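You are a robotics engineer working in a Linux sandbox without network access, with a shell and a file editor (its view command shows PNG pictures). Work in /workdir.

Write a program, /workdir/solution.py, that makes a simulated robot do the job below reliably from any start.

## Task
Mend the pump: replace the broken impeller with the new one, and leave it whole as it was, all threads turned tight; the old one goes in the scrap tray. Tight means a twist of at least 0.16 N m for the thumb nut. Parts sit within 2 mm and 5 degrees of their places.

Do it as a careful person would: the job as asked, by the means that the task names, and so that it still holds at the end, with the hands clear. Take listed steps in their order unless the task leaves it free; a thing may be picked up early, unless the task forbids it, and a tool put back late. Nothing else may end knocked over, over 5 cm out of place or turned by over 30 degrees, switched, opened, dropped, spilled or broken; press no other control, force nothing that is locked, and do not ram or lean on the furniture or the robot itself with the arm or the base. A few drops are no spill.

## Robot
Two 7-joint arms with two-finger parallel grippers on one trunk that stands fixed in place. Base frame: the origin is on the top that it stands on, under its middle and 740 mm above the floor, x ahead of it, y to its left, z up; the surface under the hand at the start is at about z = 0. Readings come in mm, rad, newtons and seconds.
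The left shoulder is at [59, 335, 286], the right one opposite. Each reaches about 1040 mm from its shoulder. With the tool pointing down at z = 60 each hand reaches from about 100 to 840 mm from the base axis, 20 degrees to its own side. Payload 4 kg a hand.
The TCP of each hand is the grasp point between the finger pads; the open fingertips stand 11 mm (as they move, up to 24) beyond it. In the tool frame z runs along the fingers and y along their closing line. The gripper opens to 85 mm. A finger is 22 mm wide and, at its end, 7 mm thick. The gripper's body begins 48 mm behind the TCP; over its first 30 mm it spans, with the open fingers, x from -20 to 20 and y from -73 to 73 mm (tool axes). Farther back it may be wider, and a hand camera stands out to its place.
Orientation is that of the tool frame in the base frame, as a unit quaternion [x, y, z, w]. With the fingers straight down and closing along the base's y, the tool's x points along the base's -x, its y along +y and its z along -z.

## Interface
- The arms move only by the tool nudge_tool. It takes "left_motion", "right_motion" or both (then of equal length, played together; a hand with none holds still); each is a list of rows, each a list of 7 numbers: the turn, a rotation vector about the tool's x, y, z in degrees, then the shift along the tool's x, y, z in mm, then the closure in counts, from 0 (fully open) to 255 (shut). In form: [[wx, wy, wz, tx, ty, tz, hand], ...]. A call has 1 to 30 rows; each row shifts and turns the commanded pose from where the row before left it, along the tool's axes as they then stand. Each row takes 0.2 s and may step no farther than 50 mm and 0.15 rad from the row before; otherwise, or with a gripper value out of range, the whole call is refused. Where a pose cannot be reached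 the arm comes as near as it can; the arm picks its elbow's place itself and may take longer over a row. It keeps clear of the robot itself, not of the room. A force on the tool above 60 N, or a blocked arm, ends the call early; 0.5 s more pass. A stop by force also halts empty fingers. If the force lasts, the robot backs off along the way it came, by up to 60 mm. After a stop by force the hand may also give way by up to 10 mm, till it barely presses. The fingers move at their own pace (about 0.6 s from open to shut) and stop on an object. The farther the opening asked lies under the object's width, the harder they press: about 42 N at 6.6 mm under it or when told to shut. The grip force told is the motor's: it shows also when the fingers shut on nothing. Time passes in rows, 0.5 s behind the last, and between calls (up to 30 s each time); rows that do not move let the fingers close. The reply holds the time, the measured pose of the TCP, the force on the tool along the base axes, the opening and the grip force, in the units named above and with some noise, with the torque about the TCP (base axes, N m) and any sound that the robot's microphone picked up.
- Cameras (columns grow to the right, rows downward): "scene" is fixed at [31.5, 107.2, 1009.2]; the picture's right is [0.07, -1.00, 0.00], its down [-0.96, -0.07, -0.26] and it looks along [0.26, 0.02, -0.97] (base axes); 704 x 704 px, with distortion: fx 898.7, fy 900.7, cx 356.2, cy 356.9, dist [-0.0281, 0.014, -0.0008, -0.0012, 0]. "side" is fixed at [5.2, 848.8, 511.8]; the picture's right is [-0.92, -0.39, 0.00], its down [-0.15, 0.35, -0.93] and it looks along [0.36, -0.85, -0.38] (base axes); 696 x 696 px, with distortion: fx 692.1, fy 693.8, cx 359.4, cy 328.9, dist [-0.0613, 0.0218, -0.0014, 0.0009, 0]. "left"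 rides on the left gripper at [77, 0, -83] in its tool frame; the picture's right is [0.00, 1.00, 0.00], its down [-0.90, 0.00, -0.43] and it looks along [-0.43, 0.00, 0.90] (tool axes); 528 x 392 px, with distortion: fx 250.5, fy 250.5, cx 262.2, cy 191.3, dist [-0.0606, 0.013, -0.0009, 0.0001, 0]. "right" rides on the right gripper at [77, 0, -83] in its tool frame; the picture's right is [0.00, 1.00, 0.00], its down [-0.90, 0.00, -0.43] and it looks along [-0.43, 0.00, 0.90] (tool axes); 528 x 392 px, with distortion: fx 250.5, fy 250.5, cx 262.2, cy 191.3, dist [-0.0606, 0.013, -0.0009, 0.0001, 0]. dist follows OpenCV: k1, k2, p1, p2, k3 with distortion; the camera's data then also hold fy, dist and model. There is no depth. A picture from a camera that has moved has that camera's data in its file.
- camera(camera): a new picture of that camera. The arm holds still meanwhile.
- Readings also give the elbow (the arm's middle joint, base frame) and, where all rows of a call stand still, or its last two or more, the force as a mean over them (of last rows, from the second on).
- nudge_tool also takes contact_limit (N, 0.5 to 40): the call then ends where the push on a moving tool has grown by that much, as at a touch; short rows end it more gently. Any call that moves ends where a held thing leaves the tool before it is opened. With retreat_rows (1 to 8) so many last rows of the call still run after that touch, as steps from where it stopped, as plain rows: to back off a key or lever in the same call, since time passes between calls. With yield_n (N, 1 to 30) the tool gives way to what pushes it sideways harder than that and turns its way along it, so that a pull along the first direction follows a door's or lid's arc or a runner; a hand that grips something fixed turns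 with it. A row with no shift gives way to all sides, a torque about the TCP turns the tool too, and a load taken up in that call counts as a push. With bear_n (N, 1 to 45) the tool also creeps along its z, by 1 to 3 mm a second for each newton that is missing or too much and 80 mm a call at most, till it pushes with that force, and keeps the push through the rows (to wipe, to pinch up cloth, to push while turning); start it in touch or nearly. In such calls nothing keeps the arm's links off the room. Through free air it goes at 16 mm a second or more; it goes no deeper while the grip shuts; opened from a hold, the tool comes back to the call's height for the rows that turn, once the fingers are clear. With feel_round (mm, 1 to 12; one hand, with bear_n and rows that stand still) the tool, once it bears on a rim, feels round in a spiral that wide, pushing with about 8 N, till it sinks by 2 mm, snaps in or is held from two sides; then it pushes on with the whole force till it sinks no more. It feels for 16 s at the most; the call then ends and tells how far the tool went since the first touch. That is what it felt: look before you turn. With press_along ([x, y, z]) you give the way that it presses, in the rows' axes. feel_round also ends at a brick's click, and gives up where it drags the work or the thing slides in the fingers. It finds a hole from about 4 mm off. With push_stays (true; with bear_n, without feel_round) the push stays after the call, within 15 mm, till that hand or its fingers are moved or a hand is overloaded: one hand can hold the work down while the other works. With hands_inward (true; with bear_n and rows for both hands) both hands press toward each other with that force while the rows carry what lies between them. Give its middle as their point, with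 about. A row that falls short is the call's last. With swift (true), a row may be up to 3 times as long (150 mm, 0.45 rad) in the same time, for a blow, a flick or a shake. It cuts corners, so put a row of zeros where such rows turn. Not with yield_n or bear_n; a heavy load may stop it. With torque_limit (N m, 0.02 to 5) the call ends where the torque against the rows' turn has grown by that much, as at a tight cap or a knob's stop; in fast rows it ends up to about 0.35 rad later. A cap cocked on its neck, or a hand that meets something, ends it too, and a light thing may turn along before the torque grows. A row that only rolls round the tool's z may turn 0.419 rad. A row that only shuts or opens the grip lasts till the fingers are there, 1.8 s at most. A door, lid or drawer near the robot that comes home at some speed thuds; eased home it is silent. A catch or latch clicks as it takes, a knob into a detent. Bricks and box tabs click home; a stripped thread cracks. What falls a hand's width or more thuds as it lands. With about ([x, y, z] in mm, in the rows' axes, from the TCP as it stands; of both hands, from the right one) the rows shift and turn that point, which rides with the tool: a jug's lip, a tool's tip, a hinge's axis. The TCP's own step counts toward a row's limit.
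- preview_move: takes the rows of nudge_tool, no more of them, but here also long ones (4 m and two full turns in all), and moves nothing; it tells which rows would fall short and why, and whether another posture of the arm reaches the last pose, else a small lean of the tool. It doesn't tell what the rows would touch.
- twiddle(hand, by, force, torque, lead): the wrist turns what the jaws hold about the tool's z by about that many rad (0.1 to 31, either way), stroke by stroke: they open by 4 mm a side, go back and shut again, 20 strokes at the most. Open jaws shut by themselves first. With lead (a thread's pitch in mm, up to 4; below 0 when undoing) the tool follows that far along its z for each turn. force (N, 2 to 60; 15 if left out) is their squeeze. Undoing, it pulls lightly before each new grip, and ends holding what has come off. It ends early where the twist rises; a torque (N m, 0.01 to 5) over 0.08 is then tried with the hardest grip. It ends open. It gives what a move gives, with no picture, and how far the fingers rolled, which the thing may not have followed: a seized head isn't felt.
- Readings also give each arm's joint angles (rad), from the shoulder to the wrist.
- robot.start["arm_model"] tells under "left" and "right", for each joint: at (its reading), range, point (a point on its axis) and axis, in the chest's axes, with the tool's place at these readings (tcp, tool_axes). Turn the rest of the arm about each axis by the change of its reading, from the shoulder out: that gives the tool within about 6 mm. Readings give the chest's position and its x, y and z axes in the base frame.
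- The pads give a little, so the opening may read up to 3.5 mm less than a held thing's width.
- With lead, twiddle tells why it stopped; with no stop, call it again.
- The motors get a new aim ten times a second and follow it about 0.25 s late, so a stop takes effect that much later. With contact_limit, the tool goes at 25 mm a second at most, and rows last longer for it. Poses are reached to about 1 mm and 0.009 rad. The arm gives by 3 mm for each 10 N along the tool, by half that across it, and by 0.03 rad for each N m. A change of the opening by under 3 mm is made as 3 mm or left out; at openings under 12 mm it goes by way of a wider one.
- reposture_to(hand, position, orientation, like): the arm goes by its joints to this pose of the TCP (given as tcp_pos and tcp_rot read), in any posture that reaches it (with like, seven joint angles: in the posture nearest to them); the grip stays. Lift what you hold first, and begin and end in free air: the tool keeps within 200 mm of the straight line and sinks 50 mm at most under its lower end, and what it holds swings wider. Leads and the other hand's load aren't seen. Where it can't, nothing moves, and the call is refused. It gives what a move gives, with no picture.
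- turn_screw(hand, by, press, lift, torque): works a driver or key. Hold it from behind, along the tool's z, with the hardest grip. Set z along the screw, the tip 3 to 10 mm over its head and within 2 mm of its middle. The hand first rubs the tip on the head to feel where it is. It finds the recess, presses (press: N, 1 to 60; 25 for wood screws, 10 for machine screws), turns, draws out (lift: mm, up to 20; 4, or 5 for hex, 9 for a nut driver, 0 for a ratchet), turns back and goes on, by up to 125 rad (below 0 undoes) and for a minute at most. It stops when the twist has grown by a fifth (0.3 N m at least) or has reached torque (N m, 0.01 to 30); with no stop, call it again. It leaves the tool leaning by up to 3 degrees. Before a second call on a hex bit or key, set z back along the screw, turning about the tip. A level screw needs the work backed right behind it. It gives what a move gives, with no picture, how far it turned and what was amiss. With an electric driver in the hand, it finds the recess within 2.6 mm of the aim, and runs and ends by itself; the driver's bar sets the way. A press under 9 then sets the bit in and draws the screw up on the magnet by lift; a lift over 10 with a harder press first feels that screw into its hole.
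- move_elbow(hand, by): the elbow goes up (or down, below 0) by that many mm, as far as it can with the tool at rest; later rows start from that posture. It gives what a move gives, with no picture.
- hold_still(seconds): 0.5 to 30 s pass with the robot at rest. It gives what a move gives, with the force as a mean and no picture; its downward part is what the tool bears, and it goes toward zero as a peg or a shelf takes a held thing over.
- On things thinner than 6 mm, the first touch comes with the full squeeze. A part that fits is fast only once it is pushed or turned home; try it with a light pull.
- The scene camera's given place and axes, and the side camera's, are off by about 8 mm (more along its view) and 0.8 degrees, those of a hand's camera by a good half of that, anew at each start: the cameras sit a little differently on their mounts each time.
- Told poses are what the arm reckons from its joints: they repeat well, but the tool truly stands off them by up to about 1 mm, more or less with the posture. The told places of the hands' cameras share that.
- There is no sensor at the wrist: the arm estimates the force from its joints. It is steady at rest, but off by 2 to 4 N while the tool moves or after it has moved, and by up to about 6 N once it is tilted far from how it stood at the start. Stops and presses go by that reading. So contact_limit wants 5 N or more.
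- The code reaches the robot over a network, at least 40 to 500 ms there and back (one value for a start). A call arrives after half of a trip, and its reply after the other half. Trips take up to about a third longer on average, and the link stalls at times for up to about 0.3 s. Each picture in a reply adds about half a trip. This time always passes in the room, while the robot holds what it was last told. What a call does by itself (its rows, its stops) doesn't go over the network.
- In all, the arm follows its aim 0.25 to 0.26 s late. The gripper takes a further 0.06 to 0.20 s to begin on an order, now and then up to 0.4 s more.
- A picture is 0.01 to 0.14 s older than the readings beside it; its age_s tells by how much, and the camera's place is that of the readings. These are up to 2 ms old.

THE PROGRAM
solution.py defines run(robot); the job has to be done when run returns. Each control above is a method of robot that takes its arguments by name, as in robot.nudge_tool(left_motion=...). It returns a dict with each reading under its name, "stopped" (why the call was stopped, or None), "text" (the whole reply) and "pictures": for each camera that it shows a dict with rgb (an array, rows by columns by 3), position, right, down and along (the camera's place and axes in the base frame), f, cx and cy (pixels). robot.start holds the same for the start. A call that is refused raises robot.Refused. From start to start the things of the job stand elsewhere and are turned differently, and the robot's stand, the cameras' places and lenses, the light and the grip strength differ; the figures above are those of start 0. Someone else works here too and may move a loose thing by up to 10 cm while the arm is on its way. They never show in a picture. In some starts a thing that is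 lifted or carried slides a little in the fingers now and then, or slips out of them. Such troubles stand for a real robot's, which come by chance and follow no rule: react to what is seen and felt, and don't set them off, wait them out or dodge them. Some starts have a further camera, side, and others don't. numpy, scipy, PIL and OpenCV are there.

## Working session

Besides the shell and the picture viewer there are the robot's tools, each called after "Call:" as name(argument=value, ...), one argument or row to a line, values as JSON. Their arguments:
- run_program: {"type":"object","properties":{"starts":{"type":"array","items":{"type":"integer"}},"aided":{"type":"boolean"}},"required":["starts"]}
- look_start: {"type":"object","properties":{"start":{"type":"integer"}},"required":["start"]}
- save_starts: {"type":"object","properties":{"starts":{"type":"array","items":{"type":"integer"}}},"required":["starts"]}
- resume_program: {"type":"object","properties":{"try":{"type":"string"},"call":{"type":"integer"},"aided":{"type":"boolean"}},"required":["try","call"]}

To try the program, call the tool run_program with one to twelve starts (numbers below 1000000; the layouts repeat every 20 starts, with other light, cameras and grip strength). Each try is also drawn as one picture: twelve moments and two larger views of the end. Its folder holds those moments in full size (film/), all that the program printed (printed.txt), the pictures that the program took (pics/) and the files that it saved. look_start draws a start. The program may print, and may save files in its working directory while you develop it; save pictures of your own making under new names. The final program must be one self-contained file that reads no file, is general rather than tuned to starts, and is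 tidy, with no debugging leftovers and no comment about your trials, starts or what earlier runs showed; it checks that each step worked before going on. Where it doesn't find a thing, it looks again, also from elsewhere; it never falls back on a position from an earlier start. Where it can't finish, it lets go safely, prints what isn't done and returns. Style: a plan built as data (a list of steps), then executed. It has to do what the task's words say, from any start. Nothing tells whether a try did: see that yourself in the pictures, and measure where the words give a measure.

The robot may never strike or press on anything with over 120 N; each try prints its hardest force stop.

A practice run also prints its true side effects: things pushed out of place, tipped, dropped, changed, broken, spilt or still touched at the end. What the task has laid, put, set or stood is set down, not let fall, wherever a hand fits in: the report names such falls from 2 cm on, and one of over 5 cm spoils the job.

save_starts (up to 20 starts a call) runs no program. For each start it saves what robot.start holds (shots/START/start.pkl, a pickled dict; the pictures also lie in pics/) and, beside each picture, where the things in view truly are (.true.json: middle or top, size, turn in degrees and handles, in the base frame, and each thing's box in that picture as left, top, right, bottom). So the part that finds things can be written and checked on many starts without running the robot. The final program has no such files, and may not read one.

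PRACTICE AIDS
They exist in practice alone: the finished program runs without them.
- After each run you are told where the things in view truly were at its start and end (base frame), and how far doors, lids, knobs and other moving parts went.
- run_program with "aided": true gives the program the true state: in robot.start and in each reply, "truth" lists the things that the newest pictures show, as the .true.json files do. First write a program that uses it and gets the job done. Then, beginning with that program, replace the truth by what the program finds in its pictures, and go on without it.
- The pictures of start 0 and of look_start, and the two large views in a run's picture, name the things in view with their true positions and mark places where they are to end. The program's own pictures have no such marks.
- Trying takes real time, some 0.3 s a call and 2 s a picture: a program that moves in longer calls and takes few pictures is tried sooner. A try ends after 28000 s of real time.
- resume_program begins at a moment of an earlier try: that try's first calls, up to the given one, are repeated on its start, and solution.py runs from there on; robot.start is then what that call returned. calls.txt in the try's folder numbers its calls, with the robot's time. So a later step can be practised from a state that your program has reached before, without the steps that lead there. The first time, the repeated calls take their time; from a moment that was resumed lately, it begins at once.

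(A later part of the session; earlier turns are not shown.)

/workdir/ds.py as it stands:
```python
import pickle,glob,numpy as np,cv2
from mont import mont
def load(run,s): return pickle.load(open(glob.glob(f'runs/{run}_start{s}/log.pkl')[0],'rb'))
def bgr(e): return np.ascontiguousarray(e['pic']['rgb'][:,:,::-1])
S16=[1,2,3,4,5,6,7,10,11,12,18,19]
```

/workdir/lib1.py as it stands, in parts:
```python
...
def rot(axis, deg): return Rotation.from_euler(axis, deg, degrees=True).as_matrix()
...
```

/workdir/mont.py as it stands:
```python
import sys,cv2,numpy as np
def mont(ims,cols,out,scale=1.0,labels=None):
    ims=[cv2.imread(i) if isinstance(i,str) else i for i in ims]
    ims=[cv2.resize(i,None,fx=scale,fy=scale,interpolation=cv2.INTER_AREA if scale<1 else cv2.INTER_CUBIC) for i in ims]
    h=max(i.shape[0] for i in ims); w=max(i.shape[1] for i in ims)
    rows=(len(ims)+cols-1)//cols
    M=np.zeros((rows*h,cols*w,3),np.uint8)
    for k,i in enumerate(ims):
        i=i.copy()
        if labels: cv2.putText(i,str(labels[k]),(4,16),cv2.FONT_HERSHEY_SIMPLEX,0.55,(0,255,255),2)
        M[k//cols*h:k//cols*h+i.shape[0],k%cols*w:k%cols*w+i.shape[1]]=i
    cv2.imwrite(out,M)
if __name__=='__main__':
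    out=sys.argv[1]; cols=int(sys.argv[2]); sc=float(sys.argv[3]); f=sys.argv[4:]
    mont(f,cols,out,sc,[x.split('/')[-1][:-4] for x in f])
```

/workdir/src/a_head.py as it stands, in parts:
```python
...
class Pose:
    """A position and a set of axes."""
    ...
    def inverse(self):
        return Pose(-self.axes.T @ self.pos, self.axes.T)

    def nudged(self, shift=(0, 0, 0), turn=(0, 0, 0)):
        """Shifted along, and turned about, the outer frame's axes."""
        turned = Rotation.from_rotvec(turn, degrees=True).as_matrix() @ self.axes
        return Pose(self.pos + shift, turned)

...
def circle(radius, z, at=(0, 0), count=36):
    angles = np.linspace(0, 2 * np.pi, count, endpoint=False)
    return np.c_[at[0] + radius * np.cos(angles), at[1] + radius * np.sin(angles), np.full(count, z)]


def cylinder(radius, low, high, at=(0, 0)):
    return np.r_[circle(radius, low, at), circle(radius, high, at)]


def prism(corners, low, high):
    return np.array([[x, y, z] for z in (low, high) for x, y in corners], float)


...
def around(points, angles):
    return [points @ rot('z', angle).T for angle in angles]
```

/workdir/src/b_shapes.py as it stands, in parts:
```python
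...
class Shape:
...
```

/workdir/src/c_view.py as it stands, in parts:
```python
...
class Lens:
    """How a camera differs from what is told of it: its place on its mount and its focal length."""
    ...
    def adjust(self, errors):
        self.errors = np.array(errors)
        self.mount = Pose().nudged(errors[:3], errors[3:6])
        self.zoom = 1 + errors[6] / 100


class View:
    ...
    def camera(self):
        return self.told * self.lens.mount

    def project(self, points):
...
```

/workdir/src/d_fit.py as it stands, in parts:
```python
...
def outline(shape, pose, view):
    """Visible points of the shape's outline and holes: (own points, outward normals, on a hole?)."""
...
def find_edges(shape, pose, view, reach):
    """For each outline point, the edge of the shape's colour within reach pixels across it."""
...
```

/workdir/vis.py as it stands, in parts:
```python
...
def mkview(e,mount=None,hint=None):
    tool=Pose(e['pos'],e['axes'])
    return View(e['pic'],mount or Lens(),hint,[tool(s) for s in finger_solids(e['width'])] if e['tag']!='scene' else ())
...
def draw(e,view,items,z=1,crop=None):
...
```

View /workdir/v/a.png

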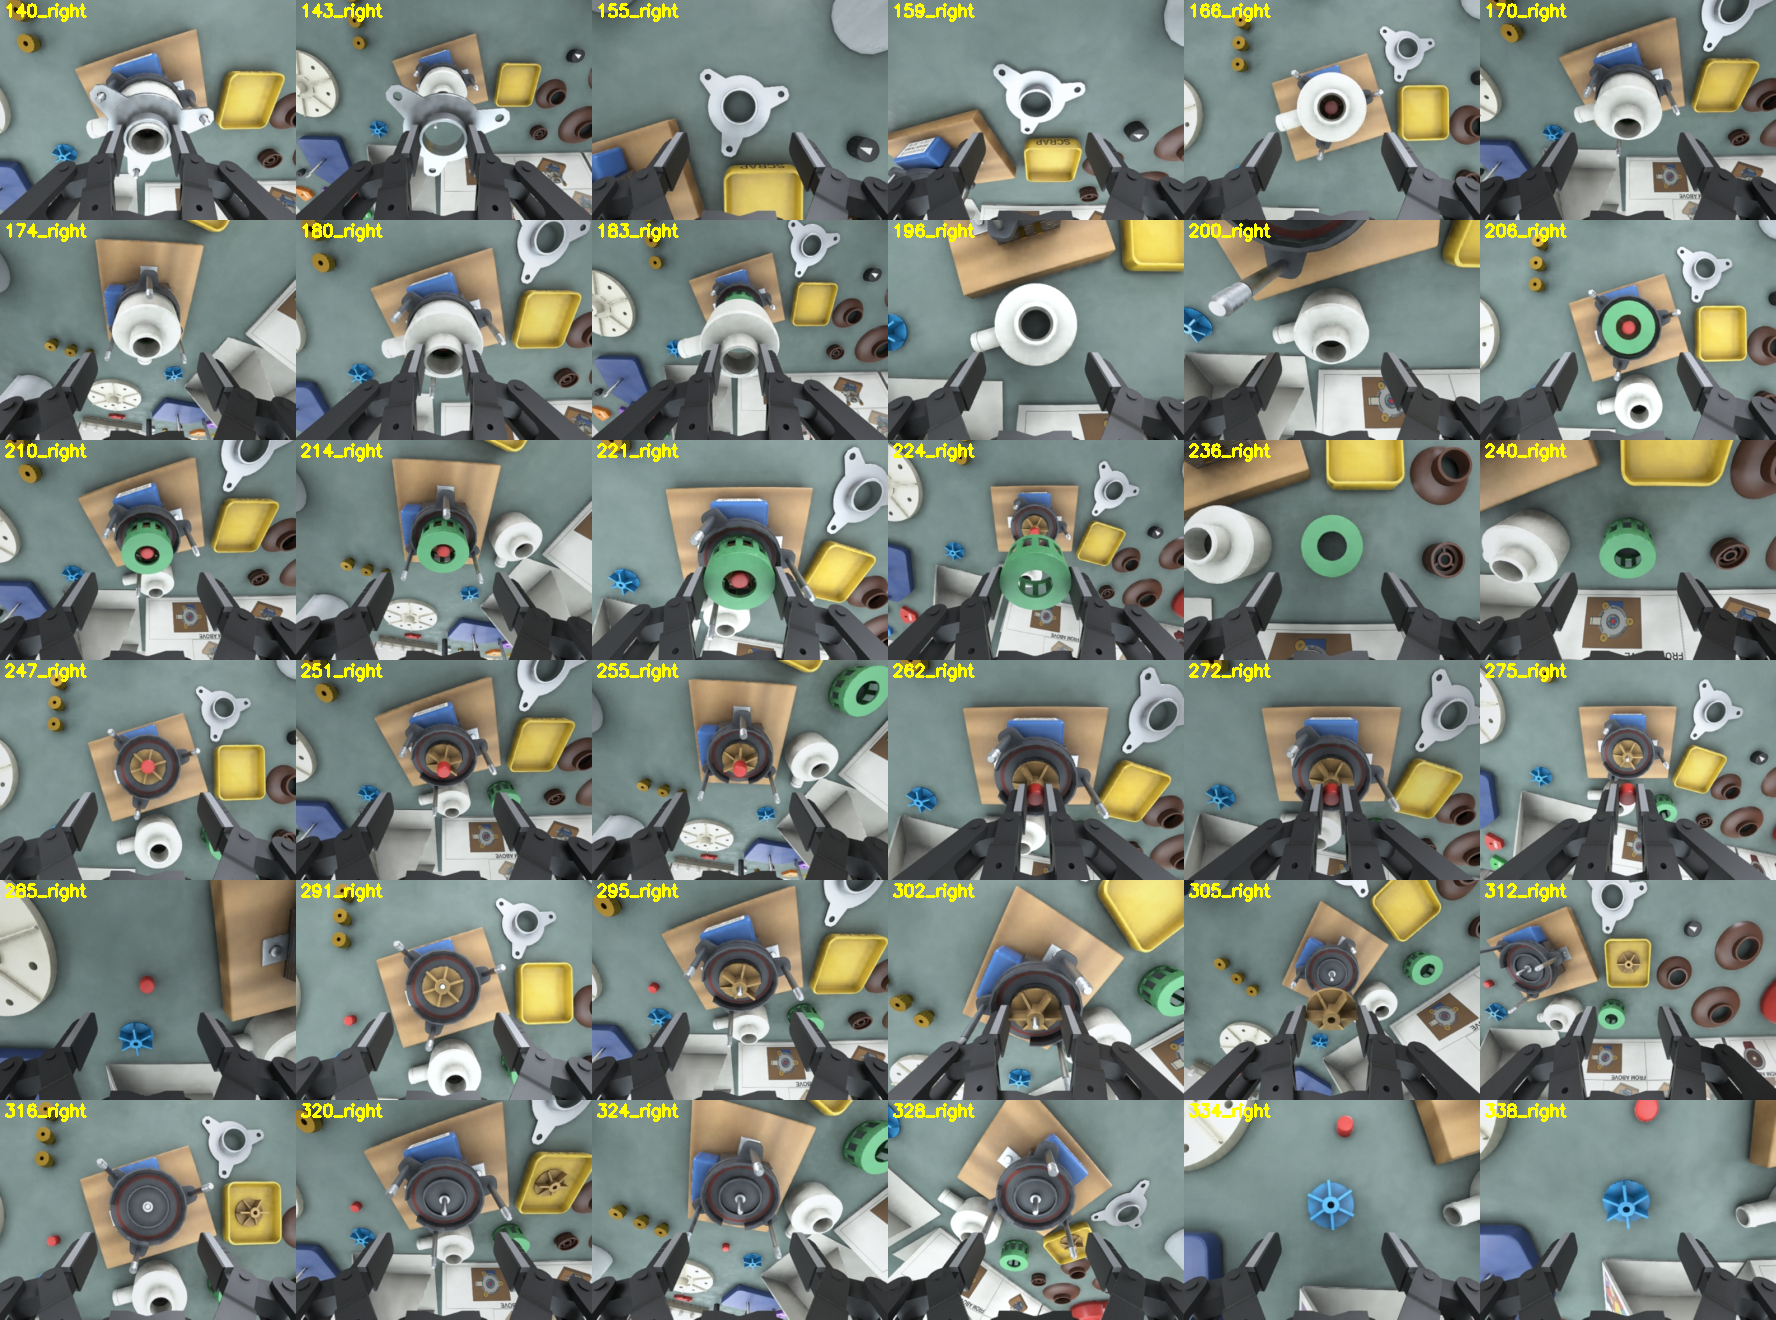

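View /workdir/v/b.png

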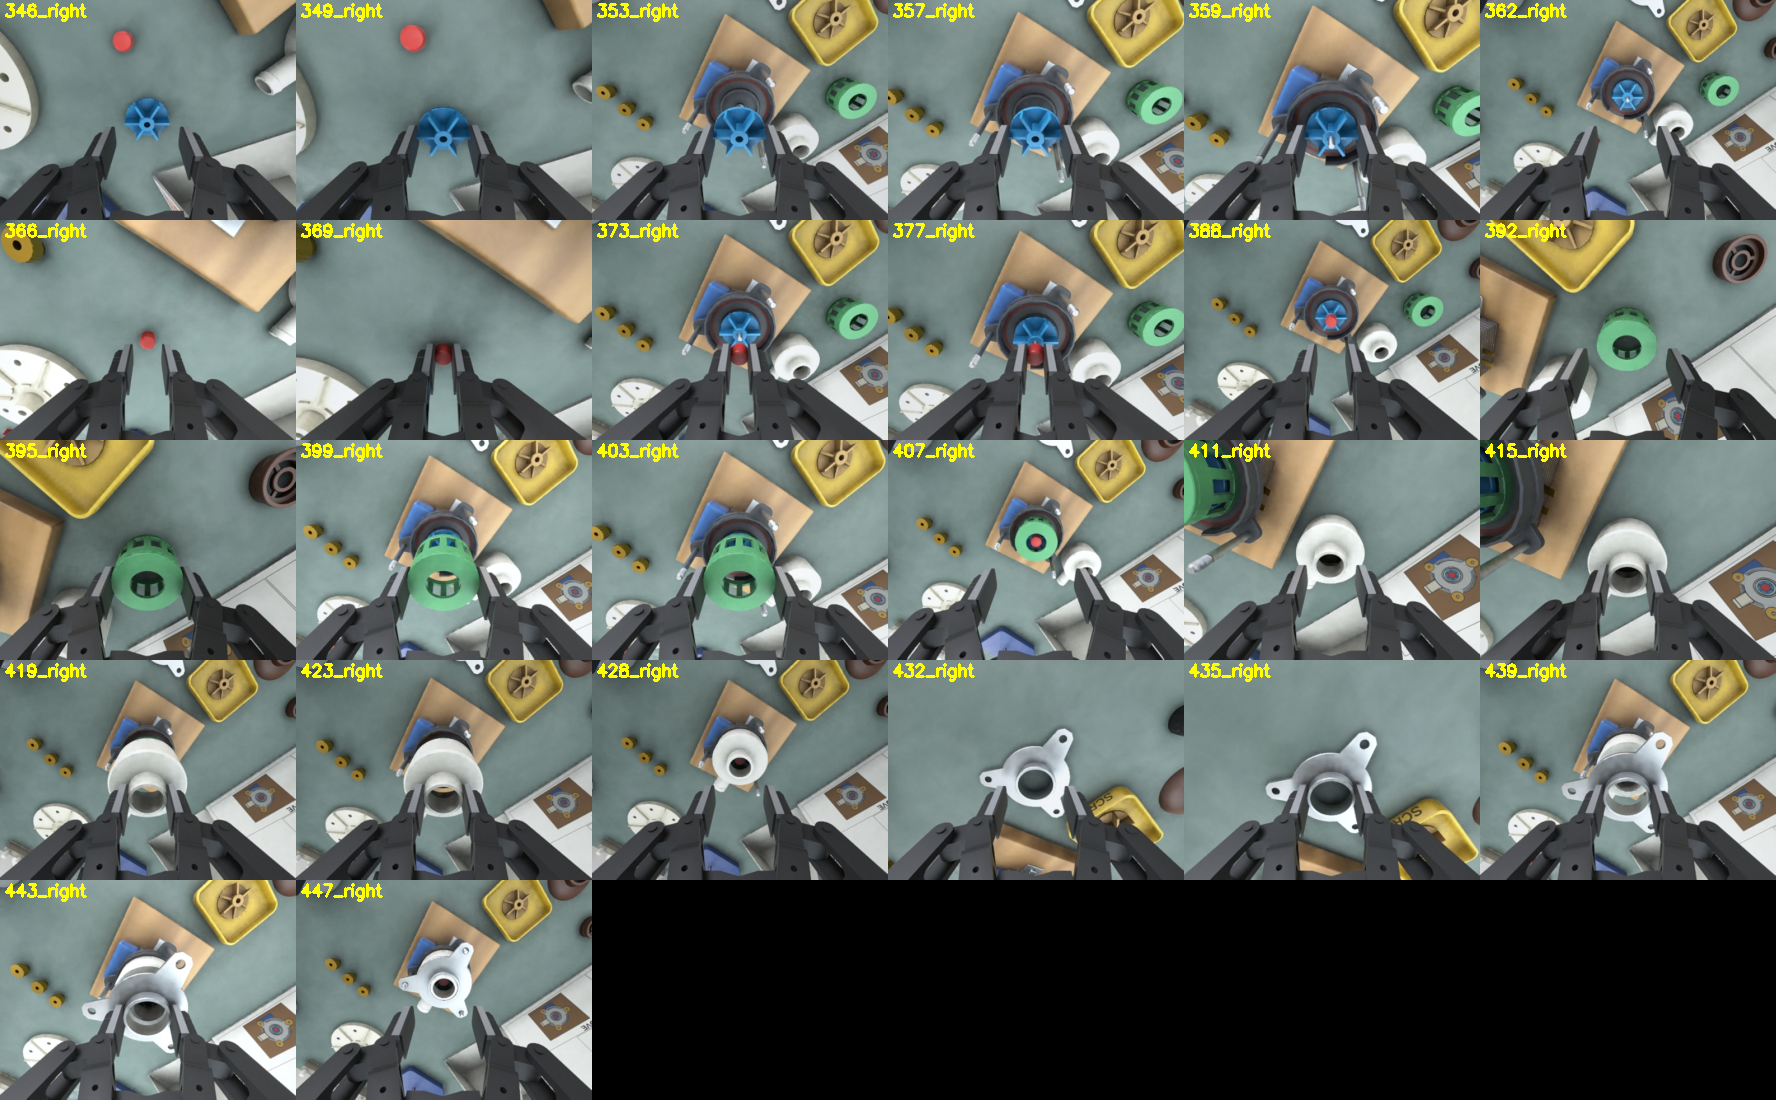

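```bash
cd /workdir; cat > s0.py <<'EOF'
from vis import *
import json
MOUNT=Pose([77,0,-83],np.array([[0,1,0],[-0.903,0,-0.4297],[-0.4297,0,0.903]]).T)
def ent(run,n,w=85):
    b=f'runs/{run}_start0/pics/{n:03d}_right'; j=json.load(open(b+'.json')); j['rgb']=cv2.imread(b+'.png')[:,:,::-1]
    cam=Pose(j['position'],np.array([j['right'],j['down'],j['along']]).T); T=cam*MOUNT.inverse()
    return dict(tag='x',pic=j,pos=T.pos,axes=T.axes,width=w)
lens=Lens(); hint=mkview(ent('007',166)).mat
def V(run,n,w=85): e=ent(run,n,w); v=mkview(e,lens,hint); v.e=e; return v
import os
if os.path.exists('lens0.npy'): lens.adjust(np.load('lens0.npy'))
if __name__=='__main__':
    lens.adjust(np.zeros(7))
    vs=[V('007',n) for n in (166,170,174,206,210,214,247,251,255)]+[V('008',n) for n in (291,295,312,316,320,324,328)]
    G=(30,30,0,0,0,10); M=(5,5,10,.5,.5,.5,.6)
    f=fit([BOARD],Pose([276,34,0],yaw=-73),vs,G,(12,8,5,3,2,2),M); print(f.pose.pos,f.pose.yaw,f.support,lens.errors); np.save('lens0.npy',lens.errors)
    for v in vs:
        g=fit([BOARD],f.pose,[v],G); print(g.pose.pos,round(g.pose.yaw,2),round(g.support,2))
EOF
python s0.py
cat > t1.py <<'EOF'
from s0 import *
ims=[]
def show(shape,pose,vs,r,give=(30,30,0,0,0,10),z=4):
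    f=fit([shape],pose,vs,give,(8,5,3,2,2)); print(f.pose.pos,round(f.pose.yaw,1),round(f.support,2))
    for v in vs:
        im=draw(v.e,v,[(shape,f.pose)],z,(f.pose([0,0,10]),r)); ims.append(cv2.resize(im,(560,560)))
show(RING,Pose([170.5,170,0],yaw=-73),[V('007',155),V('007',159),V('010',432,51)],95)
show(HOUSING,Pose([399.6,49.5,0],yaw=-74),[V('007',196),V('007',200),V('007',236)],125)
show(TRAP,Pose([400,160,0]),[V('007',236),V('007',240),V('010',392,68)],85)
mont(ims,3,'v/a.png')
EOF
python t1.py
```

```text
[275.35  34.06   0.  ] -72.79365156707111 0.9780044628626076 [-0.27  1.94  3.35  0.7  -0.14  0.09 -0.61]
[274.94  34.04   0.  ] -72.93 1.0
[275.53  34.05   0.  ] -72.81 0.98
[275.37  33.7    0.  ] -72.89 0.96
[274.88  33.98   0.  ] -72.91 1.0
[275.56  33.84   0.  ] -72.83 0.98
[275.35  34.04   0.  ] -72.82 0.97
[274.99  33.95   0.  ] -72.91 0.99
[275.76  34.2    0.  ] -72.79 0.99
[275.32  33.9    0.  ] -72.93 0.97
[274.95  34.1    0.  ] -72.89 1.0
[275.45  34.11   0.  ] -72.79 1.0
[275.24  34.     0.  ] -72.83 1.0
[274.94  34.01   0.  ] -72.87 0.99
[275.41  34.07   0.  ] -72.78 1.0
[275.28  34.23   0.  ] -72.82 1.0
[275.43  34.15   0.  ] -72.78 1.0
[170.33 169.61   0.  ] -73.4 0.76
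[397.76  49.36   0.  ] -73.4 0.66
[399.11 159.86   0.  ] -1.1 0.96
```

View /workdir/v/a.png

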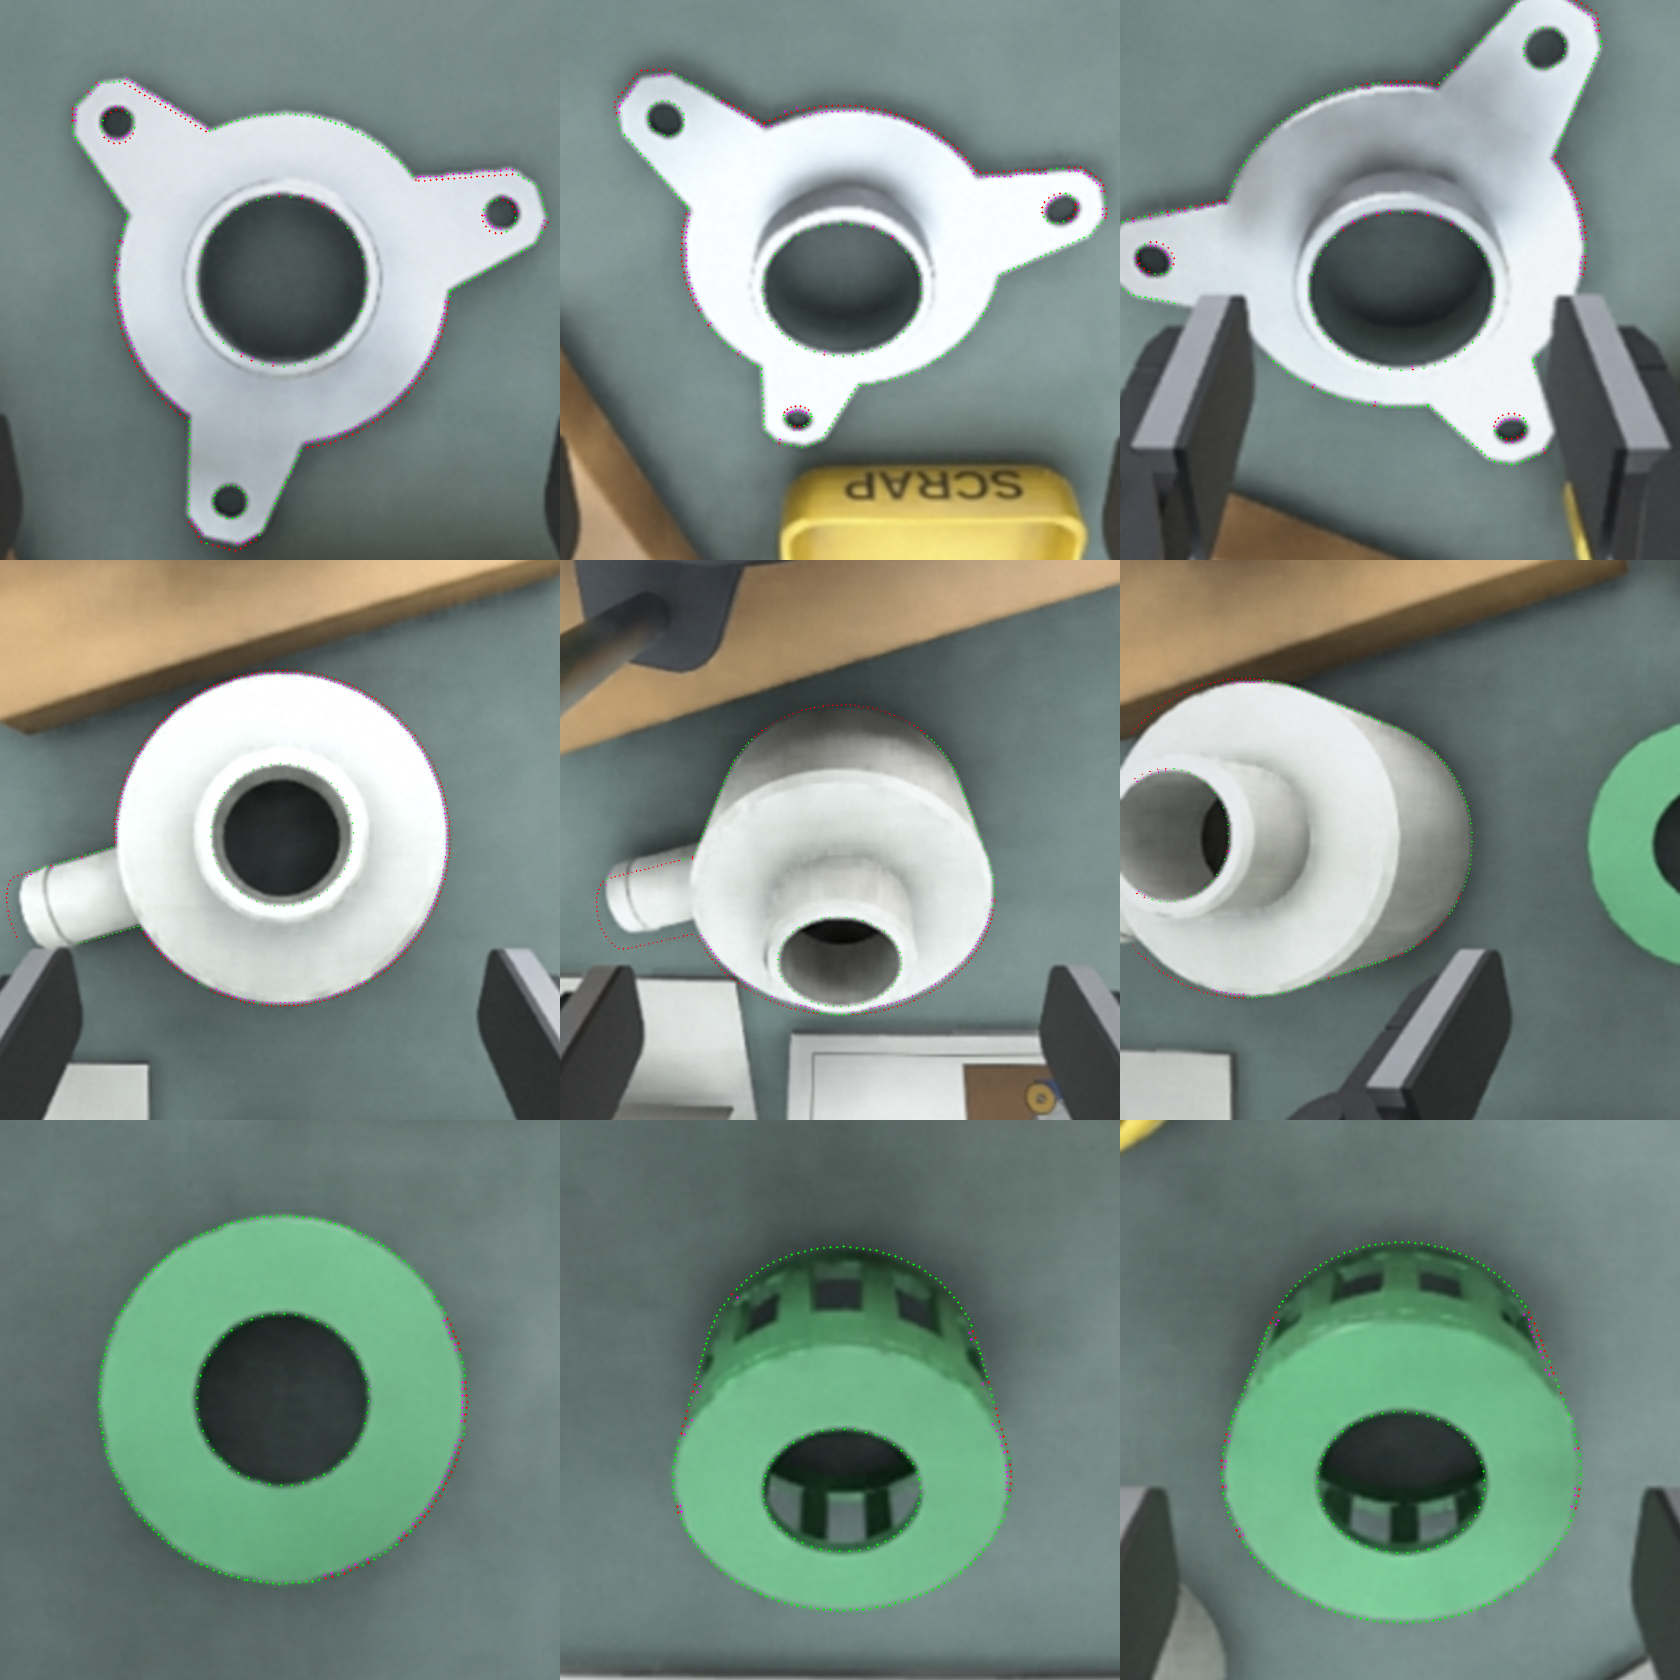

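```bash
cd /workdir; cat > dim.py <<'EOF'
from s0 import *
from scipy.spatial import cKDTree
from scipy.optimize import least_squares
def dimfit(build,p0,groups,prior=3.0,reaches=(5,3,2,2)):
    """groups: list of (pose, views, give3z)"""
    names=list(p0); n=len(names); x=np.r_[[p0[k] for k in names],np.zeros(4*len(groups)+2*sum(len(g[1]) for g in groups))]; x0=x.copy()
    def items(x):
        sh=build(**dict(zip(names,x[:n]))); j=n+4*len(groups)
        for i,(pose,vs,*_) in enumerate(groups):
            q=x[n+4*i:n+4*i+4]
            for v in vs:
                yield sh,pose.nudged(q[:3]+[x[j],x[j+1],0],(0,0,q[3])),v; j+=2
    sig=np.r_[np.full(n,prior),np.concatenate([[5,5,g[2] if len(g)>2 else 0.3,5] for g in groups]),np.full(2*sum(len(g[1]) for g in groups),0.3)]
    for reach in reaches:
        E=[find_edges(sh,P,v,reach) for sh,P,v in items(x)]
        def res(x):
            out=[]
            for (sh,P,v),(p,nn,ed,h,f) in zip(items(x),E):
                q,m,hh=outline(sh,P,v); uv=v.project(P(q)); d,i=cKDTree(np.c_[uv,hh*50,m*3]).query(np.c_[ed,h*50,nn*3][f])
                out.append(((uv[i]-ed[f])*m[i]).sum(1))
            return np.concatenate(out)
        for it in range(2):
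            r=res(x); J=np.stack([(res(x+0.15*e)-res(x-0.15*e))/0.3 for e in np.eye(len(x))],1); J=np.clip(J,-6,6)
            w=1/(1+(r/(0.25*reach))**2)*0.3
            x=x-np.linalg.solve((J.T*w)@J+np.diag(1/sig**2),(J.T*w)@r+(x-x0)/sig**2)
    r=res(x); print({k:round(float(v),1) for k,v in zip(names,x)},'med',np.median(np.abs(r)).round(2),[ (g[0].pos+x[n+4*i:n+4*i+3]).round(1) for i,g in enumerate(groups)])
    return list(items(x))
def sheet(items,r,out,cols=4,size=420):
    ims=[]
    for sh,P,v in items:
        c=P(sh.pieces[0].mean(0)); rr=int(r*250/np.linalg.norm(c-v.camera.pos))
        ims.append(cv2.resize(draw(v.e,v,[(sh,P)],max(3,int(size/2/rr+.5)),(c,rr)),(size,size)))
    mont(ims,cols,out)
EOF
cat > t2.py <<'EOF'
from dim import *
def ring(R,a,b,xb,tip,c,hr,hz,ir,H,sr):
    ear=prism([(30,-a),(xb,-b),(tip,-c),(tip,c),(xb,b),(30,a)],0,3)
    return Shape('white',[cylinder(R,0,3),cylinder(20.5,3,H)]+around(ear,STUD_ANGLES),[(0,0,H,ir)]+[(x*sr/51,y*sr/51,hz,hr) for x,y,_ in STUDS],period=120)
it=dimfit(ring,dict(R=37.5,a=14,b=8,xb=57,tip=61,c=4,hr=3.8,hz=1.5,ir=17.5,H=15,sr=51),[(Pose([170.3,169.6,0],yaw=-73.4),[V('007',155),V('007',159),V('010',432,51),V('007',166),V('007',206),V('007',247)]),(Pose([170.3,169.6,0],yaw=-73.4),[V('010',435,41)]),(Pose([275.3,34,109],yaw=-73),[V('010',447,85),V('007',140,41)],1)])
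sheet(it,75,'v/a.png',5,350)
def housing(R,H,top,nr,ir,sr,sl,sz):
    return Shape('white',[cylinder(R,0,H),cylinder(nr,H,top),cylinder(sr,30,sl)@rot('y',90).T+[0,0,sz]],[(0,0,top,ir)],period=360)
it=dimfit(housing,dict(R=37.5,H=43,top=61,nr=16.5,ir=13.5,sr=11,sl=68,sz=15),[(Pose([397.8,49.4,0],yaw=-73.4),[V('007',196),V('007',200),V('007',236),V('007',240),V('007',206),V('007',247),V('010',411,43),V('008',316),V('007',214),V('007',255)])])
sheet(it,80,'v/b.png',5,350)
EOF
time python t2.py; python -c "
from mont import mont
mont(['v/a.png','v/b.png'],1,'v/c.png')"
```

```text
{'R': 36.7, 'a': 13.6, 'b': 8.3, 'xb': 56.0, 'tip': 59.8, 'c': 3.9, 'hr': 3.7, 'hz': 2.6, 'ir': 17.6, 'H': 13.8, 'sr': 51.0} med 0.21 [array([169.5, 170.2,   1. ]), array([169.9, 169.7,   0.3]), array([275.2,  34.2, 109.6])]
{'R': 37.6, 'H': 40.3, 'top': 60.2, 'nr': 16.1, 'ir': 13.3, 'sr': 11.1, 'sl': 70.2, 'sz': 11.7} med 0.16 [array([398.2,  49.6,   0.3])]
real	0m28.078s
user	0m29.836s
sys	0m0.072s
```

View /workdir/v/c.png

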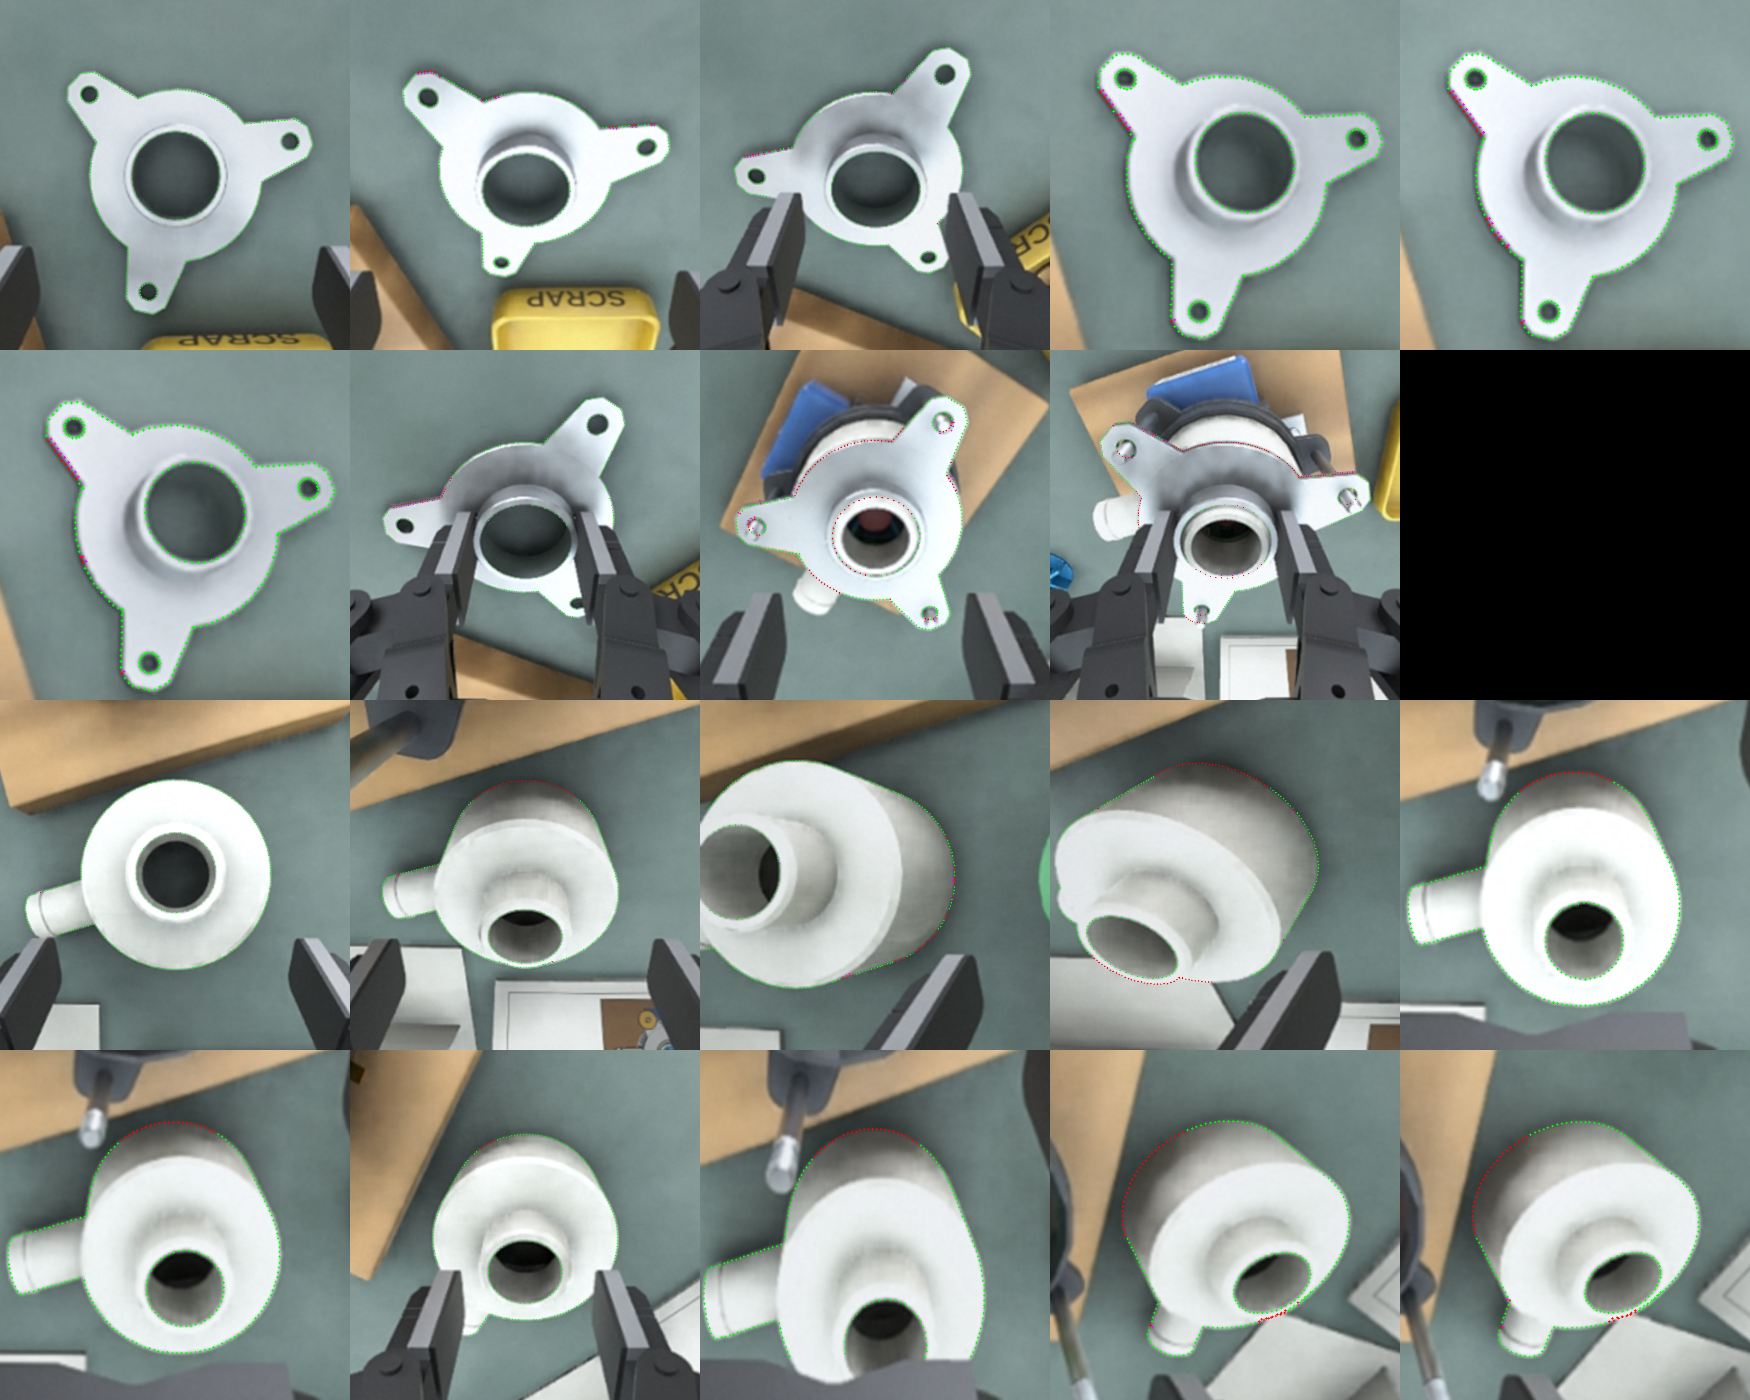

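```bash
cd /workdir; cat > t3.py <<'EOF'
from dim import *
def nut(R,lo,H,r,hr): return Shape('yellow',[cylinder(R,lo,H),cylinder(r,0,lo)],[(0,0,H,hr)])
it=dimfit(nut,dict(R=11.8,lo=8,H=21,r=7,hr=3.2),[(Pose([199.5,-130,0]),[V('014',516,34),V('007',140,41),V('008',316),V('008',302,46)]),(Pose([160.5,-129,0]),[V('014',516,34),V('014',519,24),V('008',316),V('008',302,46)]),(Pose([120.5,-127,0]),[V('014',516,34),V('014',519,24)]),(Pose([199.5,-130,0]),[V('014',519,24)])])
A=it
def cap(R,H,Rt,h): return Shape('red',[np.r_[cylinder(R,0,h),circle(Rt,H)]])
it=dimfit(cap,dict(R=8,H=13,Rt=7,h=12),[(Pose([329.5,-120,0]),[V('008',285),V('008',334),V('010',346,56),V('010',349,46),V('010',366,26)]),(Pose([329.5,-120,0]),[V('010',369,16)]),(Pose([275.3,34,87]),[V('007',247),V('007',251),V('007',255),V('008',262,16)])])
A+=it
sheet(A,24,'v/a.png',7,250)
def trap(R,H,ir,Rb): return Shape('green',[np.r_[circle(Rb,0),circle(R,H)]],[(0,0,H,ir)])
it=dimfit(trap,dict(R=29,H=39,ir=13.5,Rb=29),[(Pose([399.1,159.9,0]),[V('007',236),V('007',240),V('010',392,68)]),(Pose([399.1,159.9,0]),[V('010',395,58)]),(Pose([275.3,34,66]),[V('007',206),V('007',210),V('007',221,58)])])
A=it
def imp(R,h,Rv,t,H,hr): return Shape('blue',[cylinder(R,0,h)]+around(box((-Rv,Rv),(-t,t),(0,H)),(0,60,120)),[(0,0,H,hr)],period=60)
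it=dimfit(imp,dict(R=23,h=2.5,Rv=23,t=1.2,H=16,hr=3.2),[(Pose([407.5,-134,0],yaw=5),[V('008',285),V('008',334),V('008',338),V('010',346,56)]),(Pose([407.5,-134,0],yaw=5),[V('010',349,46)]),(Pose([407.5,-134,0],yaw=5),[V('014',349,46)])])
A+=it
sheet(A,42,'v/b.png',5,350)
EOF
time python t3.py; python -c "
from mont import mont
mont(['v/a.png','v/b.png'],1,'v/c.png')"
```

```text
{'R': 11.5, 'lo': 8.8, 'H': 20.6, 'r': 7.1, 'hr': 3.1} med 0.17 [array([ 199.2, -129.8,    0. ]), array([ 160.8, -129.5,   -0. ]), array([ 120.2, -127.1,    0. ]), array([ 199.3, -130. ,    0. ])]
{'R': 7.9, 'H': 12.0, 'Rt': 7.4, 'h': 10.8} med 0.16 [array([ 329.6, -120. ,   -0.1]), array([ 329.3, -119.6,   -0. ]), array([275.5,  33.9,  87.2])]
{'R': 28.8, 'H': 38.7, 'ir': 13.7, 'Rb': 28.9} med 0.22 [array([399.2, 159.8,  -0. ]), array([399.6, 160.7,   0. ]), array([274.8,  33.5,  66. ])]
{'R': 22.9, 'h': 2.2, 'Rv': 22.8, 't': 1.1, 'H': 15.0, 'hr': 3.1} med 0.31 [array([ 407.3, -134.5,   -0. ]), array([ 407.4, -134.1,    0. ]), array([ 407.5, -134. ,   -0. ])]
real	0m20.503s
user	0m22.278s
sys	0m0.116s
```

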